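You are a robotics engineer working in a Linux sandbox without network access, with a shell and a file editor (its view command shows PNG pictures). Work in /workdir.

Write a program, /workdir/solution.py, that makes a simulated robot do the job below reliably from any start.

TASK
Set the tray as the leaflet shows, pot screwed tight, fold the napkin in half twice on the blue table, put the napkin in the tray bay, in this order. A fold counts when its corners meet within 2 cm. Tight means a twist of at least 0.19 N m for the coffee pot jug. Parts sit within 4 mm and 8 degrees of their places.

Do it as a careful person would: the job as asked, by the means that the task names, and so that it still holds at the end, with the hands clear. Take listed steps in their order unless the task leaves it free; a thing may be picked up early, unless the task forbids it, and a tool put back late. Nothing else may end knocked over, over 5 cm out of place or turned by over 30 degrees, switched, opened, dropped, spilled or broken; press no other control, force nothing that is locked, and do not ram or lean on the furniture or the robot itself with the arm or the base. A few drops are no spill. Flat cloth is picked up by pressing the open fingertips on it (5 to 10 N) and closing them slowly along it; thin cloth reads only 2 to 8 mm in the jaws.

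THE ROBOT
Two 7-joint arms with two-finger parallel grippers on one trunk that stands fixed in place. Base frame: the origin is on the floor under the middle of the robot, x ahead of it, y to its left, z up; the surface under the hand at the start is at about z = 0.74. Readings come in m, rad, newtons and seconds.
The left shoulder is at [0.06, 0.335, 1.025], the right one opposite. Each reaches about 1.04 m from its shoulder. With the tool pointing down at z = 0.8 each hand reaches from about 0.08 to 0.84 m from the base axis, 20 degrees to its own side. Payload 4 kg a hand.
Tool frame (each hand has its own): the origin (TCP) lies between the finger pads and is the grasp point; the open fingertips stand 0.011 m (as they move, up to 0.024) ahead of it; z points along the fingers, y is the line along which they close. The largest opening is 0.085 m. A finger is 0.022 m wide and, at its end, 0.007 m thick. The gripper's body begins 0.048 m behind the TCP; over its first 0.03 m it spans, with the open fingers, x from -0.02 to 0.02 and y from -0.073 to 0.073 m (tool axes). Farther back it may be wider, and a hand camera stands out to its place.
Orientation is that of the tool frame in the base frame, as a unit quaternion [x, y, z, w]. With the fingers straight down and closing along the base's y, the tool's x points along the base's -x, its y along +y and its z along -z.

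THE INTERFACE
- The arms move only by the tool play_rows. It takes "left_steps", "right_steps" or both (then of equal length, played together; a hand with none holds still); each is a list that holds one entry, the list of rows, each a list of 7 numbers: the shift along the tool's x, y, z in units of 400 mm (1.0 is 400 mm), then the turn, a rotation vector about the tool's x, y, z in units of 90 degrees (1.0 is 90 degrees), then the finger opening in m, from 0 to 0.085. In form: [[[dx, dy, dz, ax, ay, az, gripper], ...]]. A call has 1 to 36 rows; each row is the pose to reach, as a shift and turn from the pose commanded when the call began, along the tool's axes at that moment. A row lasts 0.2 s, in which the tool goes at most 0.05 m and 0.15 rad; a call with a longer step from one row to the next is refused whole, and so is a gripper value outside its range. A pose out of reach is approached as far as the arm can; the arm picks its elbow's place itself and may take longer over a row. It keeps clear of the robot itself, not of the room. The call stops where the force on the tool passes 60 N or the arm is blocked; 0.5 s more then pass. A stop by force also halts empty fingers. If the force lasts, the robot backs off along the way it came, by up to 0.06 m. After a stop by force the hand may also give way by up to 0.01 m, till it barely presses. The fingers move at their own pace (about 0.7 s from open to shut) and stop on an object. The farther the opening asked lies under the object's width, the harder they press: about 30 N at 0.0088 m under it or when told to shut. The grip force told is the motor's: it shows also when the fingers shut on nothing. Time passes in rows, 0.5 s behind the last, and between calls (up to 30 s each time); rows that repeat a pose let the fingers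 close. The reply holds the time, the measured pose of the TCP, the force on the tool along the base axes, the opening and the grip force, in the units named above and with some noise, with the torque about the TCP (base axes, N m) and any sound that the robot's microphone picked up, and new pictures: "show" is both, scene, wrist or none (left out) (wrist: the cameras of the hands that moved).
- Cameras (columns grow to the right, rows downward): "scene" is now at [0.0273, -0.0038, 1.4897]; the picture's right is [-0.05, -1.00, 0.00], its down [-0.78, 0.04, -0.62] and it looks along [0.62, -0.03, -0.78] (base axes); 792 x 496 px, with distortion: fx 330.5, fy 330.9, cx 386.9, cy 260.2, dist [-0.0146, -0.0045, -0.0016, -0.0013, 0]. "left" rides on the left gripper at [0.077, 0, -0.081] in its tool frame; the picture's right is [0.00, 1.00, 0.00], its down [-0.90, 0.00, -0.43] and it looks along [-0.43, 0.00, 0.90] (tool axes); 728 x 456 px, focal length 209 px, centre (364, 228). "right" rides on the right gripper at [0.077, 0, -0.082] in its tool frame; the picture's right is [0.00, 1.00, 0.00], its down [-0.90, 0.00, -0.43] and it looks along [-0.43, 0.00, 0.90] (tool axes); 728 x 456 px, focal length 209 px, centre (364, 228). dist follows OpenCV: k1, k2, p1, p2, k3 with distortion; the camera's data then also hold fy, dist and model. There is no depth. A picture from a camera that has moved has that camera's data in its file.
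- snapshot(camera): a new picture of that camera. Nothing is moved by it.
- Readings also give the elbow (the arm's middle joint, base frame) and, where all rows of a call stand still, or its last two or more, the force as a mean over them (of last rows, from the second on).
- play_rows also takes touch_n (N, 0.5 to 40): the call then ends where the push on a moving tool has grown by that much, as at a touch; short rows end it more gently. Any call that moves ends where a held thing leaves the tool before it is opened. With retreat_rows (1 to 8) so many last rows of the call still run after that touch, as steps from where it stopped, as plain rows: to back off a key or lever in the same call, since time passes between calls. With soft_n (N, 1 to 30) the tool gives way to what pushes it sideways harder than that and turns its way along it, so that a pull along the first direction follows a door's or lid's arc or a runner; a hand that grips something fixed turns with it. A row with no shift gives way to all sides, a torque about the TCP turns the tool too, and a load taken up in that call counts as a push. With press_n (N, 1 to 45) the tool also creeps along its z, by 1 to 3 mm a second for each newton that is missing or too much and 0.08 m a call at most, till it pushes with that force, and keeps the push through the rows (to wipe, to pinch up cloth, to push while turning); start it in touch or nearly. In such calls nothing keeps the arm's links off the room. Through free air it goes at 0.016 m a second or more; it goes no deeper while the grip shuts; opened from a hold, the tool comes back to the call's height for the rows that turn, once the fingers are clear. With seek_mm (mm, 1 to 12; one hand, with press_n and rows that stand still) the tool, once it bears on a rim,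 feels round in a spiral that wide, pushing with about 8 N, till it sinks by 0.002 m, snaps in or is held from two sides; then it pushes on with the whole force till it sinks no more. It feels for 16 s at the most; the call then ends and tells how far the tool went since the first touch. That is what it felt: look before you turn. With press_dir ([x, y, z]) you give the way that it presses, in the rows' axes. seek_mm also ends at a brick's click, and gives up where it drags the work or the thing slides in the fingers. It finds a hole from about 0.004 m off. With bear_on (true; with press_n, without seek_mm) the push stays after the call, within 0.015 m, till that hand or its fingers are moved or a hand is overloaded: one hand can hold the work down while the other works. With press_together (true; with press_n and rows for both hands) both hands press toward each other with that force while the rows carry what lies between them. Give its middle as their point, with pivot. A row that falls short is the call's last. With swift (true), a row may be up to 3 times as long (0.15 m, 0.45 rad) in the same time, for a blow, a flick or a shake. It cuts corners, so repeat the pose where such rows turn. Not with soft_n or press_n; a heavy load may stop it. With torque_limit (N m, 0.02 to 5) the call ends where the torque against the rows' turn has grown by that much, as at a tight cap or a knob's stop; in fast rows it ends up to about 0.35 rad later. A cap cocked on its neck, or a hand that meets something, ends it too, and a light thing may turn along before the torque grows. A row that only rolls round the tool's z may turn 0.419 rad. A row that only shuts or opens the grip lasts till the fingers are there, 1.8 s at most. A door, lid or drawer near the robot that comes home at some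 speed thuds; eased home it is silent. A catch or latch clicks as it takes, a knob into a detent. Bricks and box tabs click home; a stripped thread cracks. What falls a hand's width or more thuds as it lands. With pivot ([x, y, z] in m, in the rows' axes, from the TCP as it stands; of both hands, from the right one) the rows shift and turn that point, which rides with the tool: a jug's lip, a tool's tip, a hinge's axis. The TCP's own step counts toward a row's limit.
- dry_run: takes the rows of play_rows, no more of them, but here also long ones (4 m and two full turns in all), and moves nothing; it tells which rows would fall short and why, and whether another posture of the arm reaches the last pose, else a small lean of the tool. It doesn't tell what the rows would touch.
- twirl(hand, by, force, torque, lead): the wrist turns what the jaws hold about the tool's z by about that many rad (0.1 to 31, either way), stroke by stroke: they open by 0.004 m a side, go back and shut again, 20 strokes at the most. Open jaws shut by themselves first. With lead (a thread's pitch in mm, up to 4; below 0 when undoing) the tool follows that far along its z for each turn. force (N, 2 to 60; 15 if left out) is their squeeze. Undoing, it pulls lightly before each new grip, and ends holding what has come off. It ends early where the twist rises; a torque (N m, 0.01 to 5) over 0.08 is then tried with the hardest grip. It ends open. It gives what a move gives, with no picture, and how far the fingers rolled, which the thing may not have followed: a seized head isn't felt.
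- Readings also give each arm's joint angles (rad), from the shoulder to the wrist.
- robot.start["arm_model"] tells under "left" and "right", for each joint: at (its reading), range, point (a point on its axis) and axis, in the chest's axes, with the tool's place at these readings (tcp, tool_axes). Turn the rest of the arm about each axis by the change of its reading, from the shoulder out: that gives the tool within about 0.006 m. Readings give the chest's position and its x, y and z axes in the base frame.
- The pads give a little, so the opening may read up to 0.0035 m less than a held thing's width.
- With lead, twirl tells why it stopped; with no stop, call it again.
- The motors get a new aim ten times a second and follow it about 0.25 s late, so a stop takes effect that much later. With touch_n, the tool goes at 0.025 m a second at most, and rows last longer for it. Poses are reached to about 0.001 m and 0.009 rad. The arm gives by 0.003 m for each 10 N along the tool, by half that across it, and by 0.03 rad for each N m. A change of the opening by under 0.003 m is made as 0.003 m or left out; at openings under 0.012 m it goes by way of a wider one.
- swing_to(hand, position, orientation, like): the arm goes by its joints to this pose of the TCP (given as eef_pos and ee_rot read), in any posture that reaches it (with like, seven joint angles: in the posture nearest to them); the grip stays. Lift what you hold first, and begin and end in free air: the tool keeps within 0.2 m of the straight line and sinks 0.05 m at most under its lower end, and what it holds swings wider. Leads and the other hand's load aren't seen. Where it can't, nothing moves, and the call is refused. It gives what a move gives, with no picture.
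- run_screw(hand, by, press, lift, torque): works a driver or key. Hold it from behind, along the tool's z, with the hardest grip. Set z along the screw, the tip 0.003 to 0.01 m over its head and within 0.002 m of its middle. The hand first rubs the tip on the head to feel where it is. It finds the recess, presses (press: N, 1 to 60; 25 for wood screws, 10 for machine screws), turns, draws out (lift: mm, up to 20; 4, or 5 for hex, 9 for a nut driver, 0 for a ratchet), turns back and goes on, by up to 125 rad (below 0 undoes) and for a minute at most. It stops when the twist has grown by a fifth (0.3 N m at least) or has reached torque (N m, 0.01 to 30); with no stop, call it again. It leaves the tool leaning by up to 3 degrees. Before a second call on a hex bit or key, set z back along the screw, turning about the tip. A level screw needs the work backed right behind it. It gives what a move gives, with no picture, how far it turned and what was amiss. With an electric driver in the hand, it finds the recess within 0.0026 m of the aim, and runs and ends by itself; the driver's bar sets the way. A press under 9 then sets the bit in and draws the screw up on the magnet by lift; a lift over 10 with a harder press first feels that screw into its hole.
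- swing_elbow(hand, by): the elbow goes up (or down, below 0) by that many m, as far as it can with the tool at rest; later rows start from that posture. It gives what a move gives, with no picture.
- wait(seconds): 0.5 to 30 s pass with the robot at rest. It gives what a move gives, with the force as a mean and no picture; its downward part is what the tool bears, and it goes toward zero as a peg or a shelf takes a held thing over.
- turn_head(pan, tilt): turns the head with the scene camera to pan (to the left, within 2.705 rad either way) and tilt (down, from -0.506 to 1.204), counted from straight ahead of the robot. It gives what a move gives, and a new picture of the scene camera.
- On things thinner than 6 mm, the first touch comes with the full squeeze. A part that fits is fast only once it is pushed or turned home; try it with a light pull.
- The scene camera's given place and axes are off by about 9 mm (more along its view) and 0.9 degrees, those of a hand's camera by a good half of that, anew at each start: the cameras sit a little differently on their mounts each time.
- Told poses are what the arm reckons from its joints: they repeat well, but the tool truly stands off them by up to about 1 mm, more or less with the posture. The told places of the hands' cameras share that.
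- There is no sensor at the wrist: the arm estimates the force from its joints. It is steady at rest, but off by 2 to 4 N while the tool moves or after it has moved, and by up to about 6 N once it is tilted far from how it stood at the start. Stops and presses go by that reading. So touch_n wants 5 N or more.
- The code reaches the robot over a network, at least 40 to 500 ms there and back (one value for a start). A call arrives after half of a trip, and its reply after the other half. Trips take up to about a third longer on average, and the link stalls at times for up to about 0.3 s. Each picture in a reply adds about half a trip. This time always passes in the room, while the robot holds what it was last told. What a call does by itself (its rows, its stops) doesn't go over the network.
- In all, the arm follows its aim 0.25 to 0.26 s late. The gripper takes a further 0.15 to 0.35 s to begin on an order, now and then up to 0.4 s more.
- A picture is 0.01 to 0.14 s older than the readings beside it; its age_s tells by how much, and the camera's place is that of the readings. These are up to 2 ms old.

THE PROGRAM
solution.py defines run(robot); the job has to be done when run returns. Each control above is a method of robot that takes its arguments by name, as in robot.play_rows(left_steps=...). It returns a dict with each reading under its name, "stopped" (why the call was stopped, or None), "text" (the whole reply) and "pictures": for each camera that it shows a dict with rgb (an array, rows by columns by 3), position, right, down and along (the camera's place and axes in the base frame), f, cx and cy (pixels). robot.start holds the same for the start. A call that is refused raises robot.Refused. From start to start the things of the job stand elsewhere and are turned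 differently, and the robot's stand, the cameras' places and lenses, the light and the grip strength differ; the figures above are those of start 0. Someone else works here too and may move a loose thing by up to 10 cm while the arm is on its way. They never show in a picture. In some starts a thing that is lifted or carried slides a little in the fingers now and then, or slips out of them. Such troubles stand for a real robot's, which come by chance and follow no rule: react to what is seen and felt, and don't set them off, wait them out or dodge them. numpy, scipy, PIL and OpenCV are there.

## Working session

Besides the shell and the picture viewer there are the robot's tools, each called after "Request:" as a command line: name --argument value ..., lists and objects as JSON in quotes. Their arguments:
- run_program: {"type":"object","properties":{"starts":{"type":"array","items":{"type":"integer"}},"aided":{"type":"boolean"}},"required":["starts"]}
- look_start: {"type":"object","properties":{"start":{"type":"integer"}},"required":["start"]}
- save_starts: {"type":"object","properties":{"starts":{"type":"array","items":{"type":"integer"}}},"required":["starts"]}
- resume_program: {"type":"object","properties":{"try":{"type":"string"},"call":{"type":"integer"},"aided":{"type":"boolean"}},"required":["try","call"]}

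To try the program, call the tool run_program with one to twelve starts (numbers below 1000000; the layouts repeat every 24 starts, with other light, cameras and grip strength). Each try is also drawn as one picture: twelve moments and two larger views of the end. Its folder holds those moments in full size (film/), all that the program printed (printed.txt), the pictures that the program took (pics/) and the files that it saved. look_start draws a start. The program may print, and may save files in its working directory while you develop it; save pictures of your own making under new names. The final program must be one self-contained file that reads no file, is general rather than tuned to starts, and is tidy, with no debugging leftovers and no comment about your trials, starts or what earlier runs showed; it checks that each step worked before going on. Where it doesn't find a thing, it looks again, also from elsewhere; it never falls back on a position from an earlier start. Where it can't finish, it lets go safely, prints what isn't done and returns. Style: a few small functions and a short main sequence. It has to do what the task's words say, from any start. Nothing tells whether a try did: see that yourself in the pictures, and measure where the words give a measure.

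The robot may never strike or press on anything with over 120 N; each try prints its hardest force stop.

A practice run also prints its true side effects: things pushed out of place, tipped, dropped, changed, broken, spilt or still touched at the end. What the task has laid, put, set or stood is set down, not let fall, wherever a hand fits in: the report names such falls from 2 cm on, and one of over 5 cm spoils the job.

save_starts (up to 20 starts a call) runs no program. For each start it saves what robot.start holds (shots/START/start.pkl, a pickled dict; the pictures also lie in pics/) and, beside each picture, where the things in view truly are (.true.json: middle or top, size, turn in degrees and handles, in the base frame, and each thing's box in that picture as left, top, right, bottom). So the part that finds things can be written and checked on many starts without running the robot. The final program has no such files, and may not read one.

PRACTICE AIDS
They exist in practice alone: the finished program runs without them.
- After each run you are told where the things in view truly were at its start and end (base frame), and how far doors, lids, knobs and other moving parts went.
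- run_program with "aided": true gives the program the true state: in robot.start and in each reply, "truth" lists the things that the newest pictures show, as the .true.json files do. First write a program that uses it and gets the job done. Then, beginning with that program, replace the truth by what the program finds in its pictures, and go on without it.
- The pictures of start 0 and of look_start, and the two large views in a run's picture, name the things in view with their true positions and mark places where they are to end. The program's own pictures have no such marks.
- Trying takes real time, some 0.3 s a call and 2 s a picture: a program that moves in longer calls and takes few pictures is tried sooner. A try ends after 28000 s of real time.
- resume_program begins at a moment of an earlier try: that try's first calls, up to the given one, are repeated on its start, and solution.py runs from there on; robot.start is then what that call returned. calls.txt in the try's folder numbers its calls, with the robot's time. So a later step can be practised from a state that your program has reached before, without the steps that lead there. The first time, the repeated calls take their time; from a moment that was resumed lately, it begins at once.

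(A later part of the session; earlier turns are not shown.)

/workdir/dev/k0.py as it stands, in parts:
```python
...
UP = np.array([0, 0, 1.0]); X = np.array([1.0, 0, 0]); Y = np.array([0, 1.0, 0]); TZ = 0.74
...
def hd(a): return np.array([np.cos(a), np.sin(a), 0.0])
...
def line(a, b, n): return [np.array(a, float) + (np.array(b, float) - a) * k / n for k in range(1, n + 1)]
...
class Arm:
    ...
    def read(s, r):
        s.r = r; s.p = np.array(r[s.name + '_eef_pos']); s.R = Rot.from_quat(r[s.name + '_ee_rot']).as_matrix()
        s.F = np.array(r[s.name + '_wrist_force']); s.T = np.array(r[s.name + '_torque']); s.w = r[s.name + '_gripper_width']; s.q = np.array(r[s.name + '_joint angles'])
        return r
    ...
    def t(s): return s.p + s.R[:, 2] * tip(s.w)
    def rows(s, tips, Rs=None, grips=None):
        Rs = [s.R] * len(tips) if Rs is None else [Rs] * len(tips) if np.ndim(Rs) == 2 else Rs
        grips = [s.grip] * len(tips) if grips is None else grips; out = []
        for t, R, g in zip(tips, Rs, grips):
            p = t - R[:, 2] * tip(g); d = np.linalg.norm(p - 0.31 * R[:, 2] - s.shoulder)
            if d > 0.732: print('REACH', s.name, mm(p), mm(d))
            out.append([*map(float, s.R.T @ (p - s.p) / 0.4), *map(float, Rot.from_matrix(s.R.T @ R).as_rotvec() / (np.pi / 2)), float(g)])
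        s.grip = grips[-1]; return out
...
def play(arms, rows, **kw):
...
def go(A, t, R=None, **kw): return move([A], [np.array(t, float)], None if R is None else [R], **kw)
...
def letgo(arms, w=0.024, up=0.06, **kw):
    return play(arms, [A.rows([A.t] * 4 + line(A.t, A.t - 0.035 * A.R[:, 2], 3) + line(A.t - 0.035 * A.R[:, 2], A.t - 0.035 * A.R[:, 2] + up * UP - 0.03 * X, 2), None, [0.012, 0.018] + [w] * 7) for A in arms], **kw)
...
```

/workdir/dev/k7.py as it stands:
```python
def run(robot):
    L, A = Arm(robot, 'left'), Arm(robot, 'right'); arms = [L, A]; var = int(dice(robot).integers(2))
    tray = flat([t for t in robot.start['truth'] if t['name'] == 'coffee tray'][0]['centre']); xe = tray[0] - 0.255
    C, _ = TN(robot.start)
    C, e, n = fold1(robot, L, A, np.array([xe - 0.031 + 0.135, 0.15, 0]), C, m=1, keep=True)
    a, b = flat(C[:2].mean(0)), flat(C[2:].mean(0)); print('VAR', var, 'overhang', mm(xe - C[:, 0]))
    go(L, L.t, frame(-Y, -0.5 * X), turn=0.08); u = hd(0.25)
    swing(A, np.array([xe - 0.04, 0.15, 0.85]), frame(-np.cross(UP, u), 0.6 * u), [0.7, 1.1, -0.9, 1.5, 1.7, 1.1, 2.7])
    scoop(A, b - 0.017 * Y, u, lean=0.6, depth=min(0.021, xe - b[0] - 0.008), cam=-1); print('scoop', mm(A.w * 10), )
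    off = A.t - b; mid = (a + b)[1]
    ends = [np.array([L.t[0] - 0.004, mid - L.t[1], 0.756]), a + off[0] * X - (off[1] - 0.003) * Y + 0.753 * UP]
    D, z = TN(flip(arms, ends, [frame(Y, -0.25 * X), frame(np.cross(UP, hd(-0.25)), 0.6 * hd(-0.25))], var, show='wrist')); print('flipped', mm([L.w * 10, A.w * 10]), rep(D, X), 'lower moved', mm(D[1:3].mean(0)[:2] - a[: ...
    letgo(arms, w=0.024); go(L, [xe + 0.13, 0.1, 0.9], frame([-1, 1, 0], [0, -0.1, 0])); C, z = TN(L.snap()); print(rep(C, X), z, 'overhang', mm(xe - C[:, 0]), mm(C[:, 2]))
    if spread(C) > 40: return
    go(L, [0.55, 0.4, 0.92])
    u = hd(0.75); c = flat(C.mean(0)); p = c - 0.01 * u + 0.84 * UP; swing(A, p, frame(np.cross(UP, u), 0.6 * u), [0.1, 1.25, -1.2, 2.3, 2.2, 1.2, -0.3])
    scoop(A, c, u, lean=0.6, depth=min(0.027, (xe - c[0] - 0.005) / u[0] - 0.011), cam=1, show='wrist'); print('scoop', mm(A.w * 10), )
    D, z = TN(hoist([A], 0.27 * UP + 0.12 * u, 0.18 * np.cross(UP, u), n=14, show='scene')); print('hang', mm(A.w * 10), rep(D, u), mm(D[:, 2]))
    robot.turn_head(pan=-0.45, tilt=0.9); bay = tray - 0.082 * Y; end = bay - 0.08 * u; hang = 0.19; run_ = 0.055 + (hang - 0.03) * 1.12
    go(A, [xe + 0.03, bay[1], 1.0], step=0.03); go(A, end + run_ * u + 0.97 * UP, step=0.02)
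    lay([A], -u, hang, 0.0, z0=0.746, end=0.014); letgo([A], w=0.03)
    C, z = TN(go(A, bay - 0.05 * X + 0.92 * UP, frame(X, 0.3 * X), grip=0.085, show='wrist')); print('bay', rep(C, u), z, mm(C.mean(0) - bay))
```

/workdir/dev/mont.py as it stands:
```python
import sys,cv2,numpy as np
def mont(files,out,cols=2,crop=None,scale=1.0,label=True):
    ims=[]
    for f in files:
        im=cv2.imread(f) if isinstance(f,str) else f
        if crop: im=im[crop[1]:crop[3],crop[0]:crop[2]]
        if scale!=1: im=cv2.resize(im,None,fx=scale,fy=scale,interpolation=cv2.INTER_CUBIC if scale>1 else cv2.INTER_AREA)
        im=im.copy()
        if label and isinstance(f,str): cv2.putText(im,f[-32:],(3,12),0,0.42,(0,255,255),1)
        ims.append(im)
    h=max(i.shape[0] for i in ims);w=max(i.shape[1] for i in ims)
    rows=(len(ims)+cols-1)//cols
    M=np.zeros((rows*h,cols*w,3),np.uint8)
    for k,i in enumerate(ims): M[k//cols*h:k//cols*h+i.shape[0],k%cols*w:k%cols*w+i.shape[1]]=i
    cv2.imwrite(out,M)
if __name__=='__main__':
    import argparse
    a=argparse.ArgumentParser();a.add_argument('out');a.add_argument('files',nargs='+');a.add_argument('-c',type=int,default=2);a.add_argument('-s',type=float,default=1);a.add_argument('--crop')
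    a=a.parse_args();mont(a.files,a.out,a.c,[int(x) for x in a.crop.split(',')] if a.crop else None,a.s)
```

```bash
cd /workdir; python dev/mont.py v/m.png runs/036_start{29,91,51,5}/pics/021_right.png runs/036_start{29,91,51,5}/pics/025_left.png -c 4 -s 0.9 --crop 150,60,580,456
```

```text
[ WARN:0@0.046] global loadsave.cpp:275 findDecoder imread_('runs/036_start5/pics/021_right.png'): can't open/read file: check file path/integrity
Traceback (most recent call last):
  File "/workdir/dev/mont.py", line 19, in <module>
    a=a.parse_args();mont(a.files,a.out,a.c,[int(x) for x in a.crop.split(',')] if a.crop else None,a.s)
                     ~~~~^^^^^^^^^^^^^^^^^^^^^^^^^^^^^^^^^^^^^^^^^^^^^^^^^^^^^^^^^^^^^^^^^^^^^^^^^^^^^^^
  File "/workdir/dev/mont.py", line 6, in mont
    if crop: im=im[crop[1]:crop[3],crop[0]:crop[2]]
                ~~^^^^^^^^^^^^^^^^^^^^^^^^^^^^^^^^^
TypeError: 'NoneType' object is not subscriptable
```

View /workdir/v/m.png

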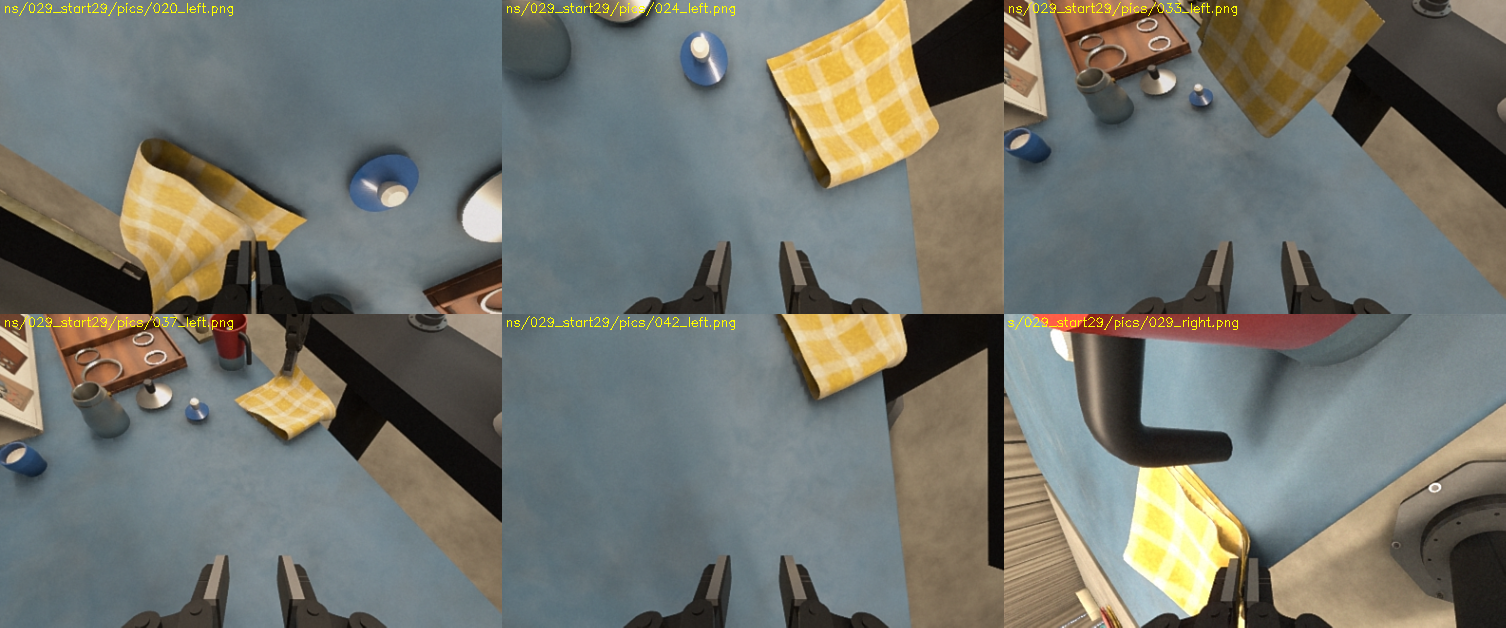

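```bash
cd /workdir; ls runs/036_start{29,91,51,5}/pics/*right.png; python dev/mont.py v/m.png runs/036_start{29,91,51}/pics/021_right.png runs/036_start{29,91,51}/pics/025_left.png -c 3 -s 1.1 --crop 150,60,580,456
```

```text
runs/036_start29/pics/000_right.png
runs/036_start29/pics/021_right.png
runs/036_start29/pics/031_right.png
runs/036_start29/pics/032_right.png
runs/036_start29/pics/042_right.png
runs/036_start5/pics/000_right.png
runs/036_start5/pics/022_right.png
runs/036_start5/pics/032_right.png
runs/036_start5/pics/033_right.png
runs/036_start5/pics/043_right.png
runs/036_start51/pics/000_right.png
runs/036_start51/pics/021_right.png
runs/036_start51/pics/031_right.png
runs/036_start51/pics/032_right.png
runs/036_start51/pics/042_right.png
runs/036_start91/pics/000_right.png
runs/036_start91/pics/021_right.png
runs/036_start91/pics/031_right.png
runs/036_start91/pics/032_right.png
runs/036_start91/pics/042_right.png[ WARN:0@0.044] global loadsave.cpp:275 findDecoder imread_('runs/036_start29/pics/025_left.png'): can't open/read file: check file path/integrity
Traceback (most recent call last):
  File "/workdir/dev/mont.py", line 19, in <module>
    a=a.parse_args();mont(a.files,a.out,a.c,[int(x) for x in a.crop.split(',')] if a.crop else None,a.s)
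                     ~~~~^^^^^^^^^^^^^^^^^^^^^^^^^^^^^^^^^^^^^^^^^^^^^^^^^^^^^^^^^^^^^^^^^^^^^^^^^^^^^^^
  File "/workdir/dev/mont.py", line 6, in mont
    if crop: im=im[crop[1]:crop[3],crop[0]:crop[2]]
                ~~^^^^^^^^^^^^^^^^^^^^^^^^^^^^^^^^^
TypeError: 'NoneType' object is not subscriptable
```

View /workdir/v/m.png

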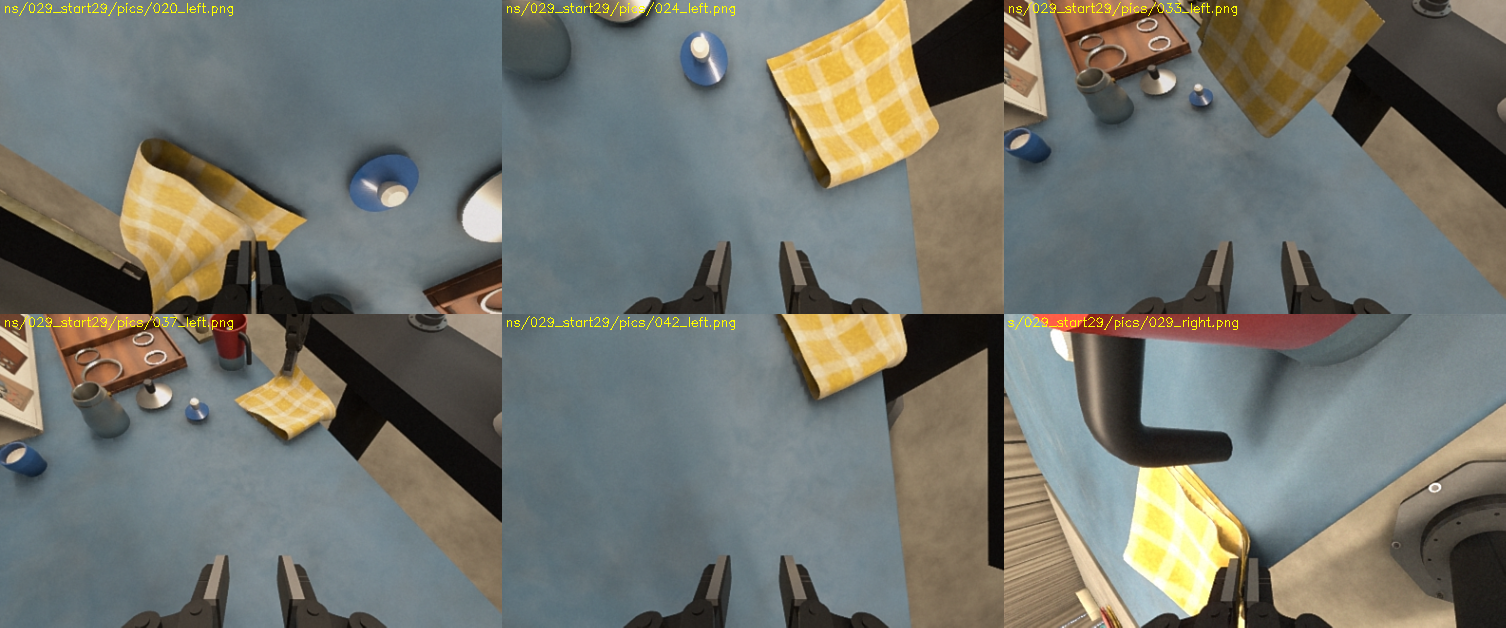

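```bash
cd /workdir; cat dev/mont.py; sed -i 's/^def mont(\(.*\)):$/def mont(\1):\n    import os; files=[f for f in files if os.path.exists(f)]/' dev/mont.py; python dev/mont.py v/m.png runs/036_start{29,91,51}/pics/021_right.png runs/036_start{29,91,51}/pics/02[3-7]_left.png -c 3 -s 1.1 --crop 150,60,580,456
```

```text
import sys,cv2,numpy as np
def mont(files,out,cols=2,crop=None,scale=1.0,label=True):
    ims=[]
    for f in files:
        im=cv2.imread(f) if isinstance(f,str) else f
        if crop: im=im[crop[1]:crop[3],crop[0]:crop[2]]
        if scale!=1: im=cv2.resize(im,None,fx=scale,fy=scale,interpolation=cv2.INTER_CUBIC if scale>1 else cv2.INTER_AREA)
        im=im.copy()
        if label and isinstance(f,str): cv2.putText(im,f[-32:],(3,12),0,0.42,(0,255,255),1)
        ims.append(im)
    h=max(i.shape[0] for i in ims);w=max(i.shape[1] for i in ims)
    rows=(len(ims)+cols-1)//cols
    M=np.zeros((rows*h,cols*w,3),np.uint8)
    for k,i in enumerate(ims): M[k//cols*h:k//cols*h+i.shape[0],k%cols*w:k%cols*w+i.shape[1]]=i
    cv2.imwrite(out,M)
if __name__=='__main__':
    import argparse
    a=argparse.ArgumentParser();a.add_argument('out');a.add_argument('files',nargs='+');a.add_argument('-c',type=int,default=2);a.add_argument('-s',type=float,default=1);a.add_argument('--crop')
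    a=a.parse_args();mont(a.files,a.out,a.c,[int(x) for x in a.crop.split(',')] if a.crop else None,a.s)
```

View /workdir/v/m.png

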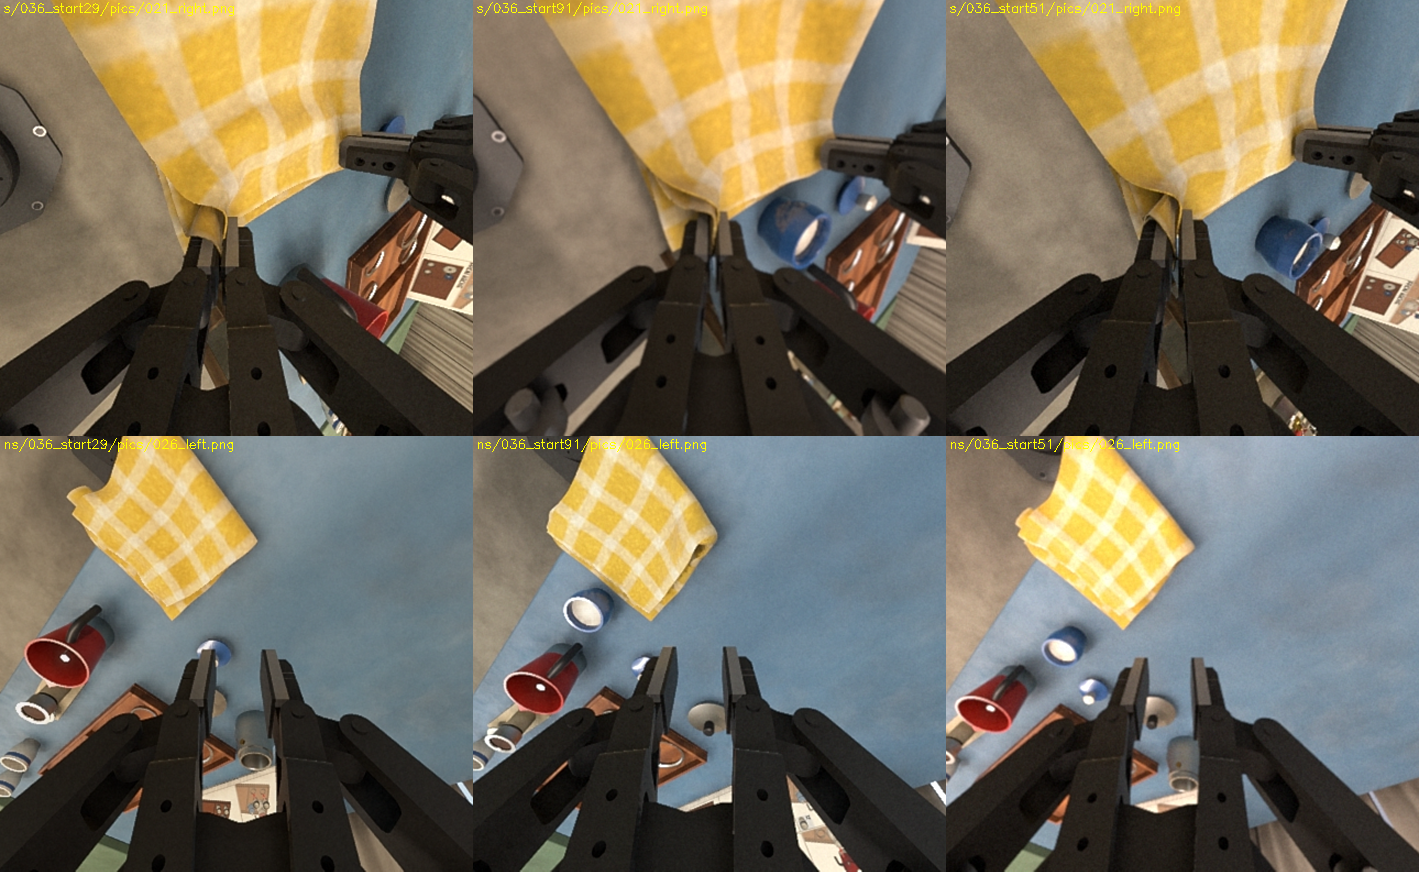

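```bash
cd /workdir; cp dev/k7.py dev/k9.py; python - <<'E'
s=open('dev/k9.py').read()
s=s.replace("ends = [np.array([L.t[0] - 0.004, mid - L.t[1], 0.756]), a + off[0] * X - (off[1] - 0.003) * Y + 0.753 * UP]","ends = [np.array([L.t[0] + 0.001, mid - L.t[1] - 0.005, 0.756]), a + (off[0] + 0.006) * X - (off[1] + (0.006 if var == 0 else 0.002)) * Y + 0.753 * UP]")
s=s.replace("0.6 * hd(-0.25))], var, show='wrist'))","0.6 * hd(-0.25))], 0, show='wrist'))")
s=s.replace("    letgo(arms, w=0.024); go(L,","    if var == 1: play(arms, [L.rows([L.t] * 9, None, [0.012, 0.018] + [0.024] * 7), A.rows([A.t] * 4 + line(A.t, A.t - 0.035 * Y + 0.003 * UP, 5), None, [0.012] * 9)])\n    letgo(arms, w=0.024); go(L,")
open('dev/k9.py','w').write(s)
E
cat dev/k0.py dev/k9.py > solution.py; diff dev/k7.py dev/k9.py
```

```text
11,12c11,13
<     ends = [np.array([L.t[0] - 0.004, mid - L.t[1], 0.756]), a + off[0] * X - (off[1] - 0.003) * Y + 0.753 * UP]
<     D, z = TN(flip(arms, ends, [frame(Y, -0.25 * X), frame(np.cross(UP, hd(-0.25)), 0.6 * hd(-0.25))], var, show='wrist')); print('flipped', mm([L.w * 10, A.w * 10]), rep(D, X), 'lower moved', mm(D[1:3].mean(0)[:2] - a[:2]))
---
>     ends = [np.array([L.t[0] + 0.001, mid - L.t[1] - 0.005, 0.756]), a + (off[0] + 0.006) * X - (off[1] + (0.006 if var == 0 else 0.002)) * Y + 0.753 * UP]
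>     D, z = TN(flip(arms, ends, [frame(Y, -0.25 * X), frame(np.cross(UP, hd(-0.25)), 0.6 * hd(-0.25))], 0, show='wrist')); print('flipped', mm([L.w * 10, A.w * 10]), rep(D, X), 'lower moved', mm(D[1:3].mean(0)[:2] - a[:2]))
>     if var == 1: play(arms, [L.rows([L.t] * 9, None, [0.012, 0.018] + [0.024] * 7), A.rows([A.t] * 4 + line(A.t, A.t - 0.035 * Y + 0.003 * UP, 5), None, [0.012] * 9)])
```

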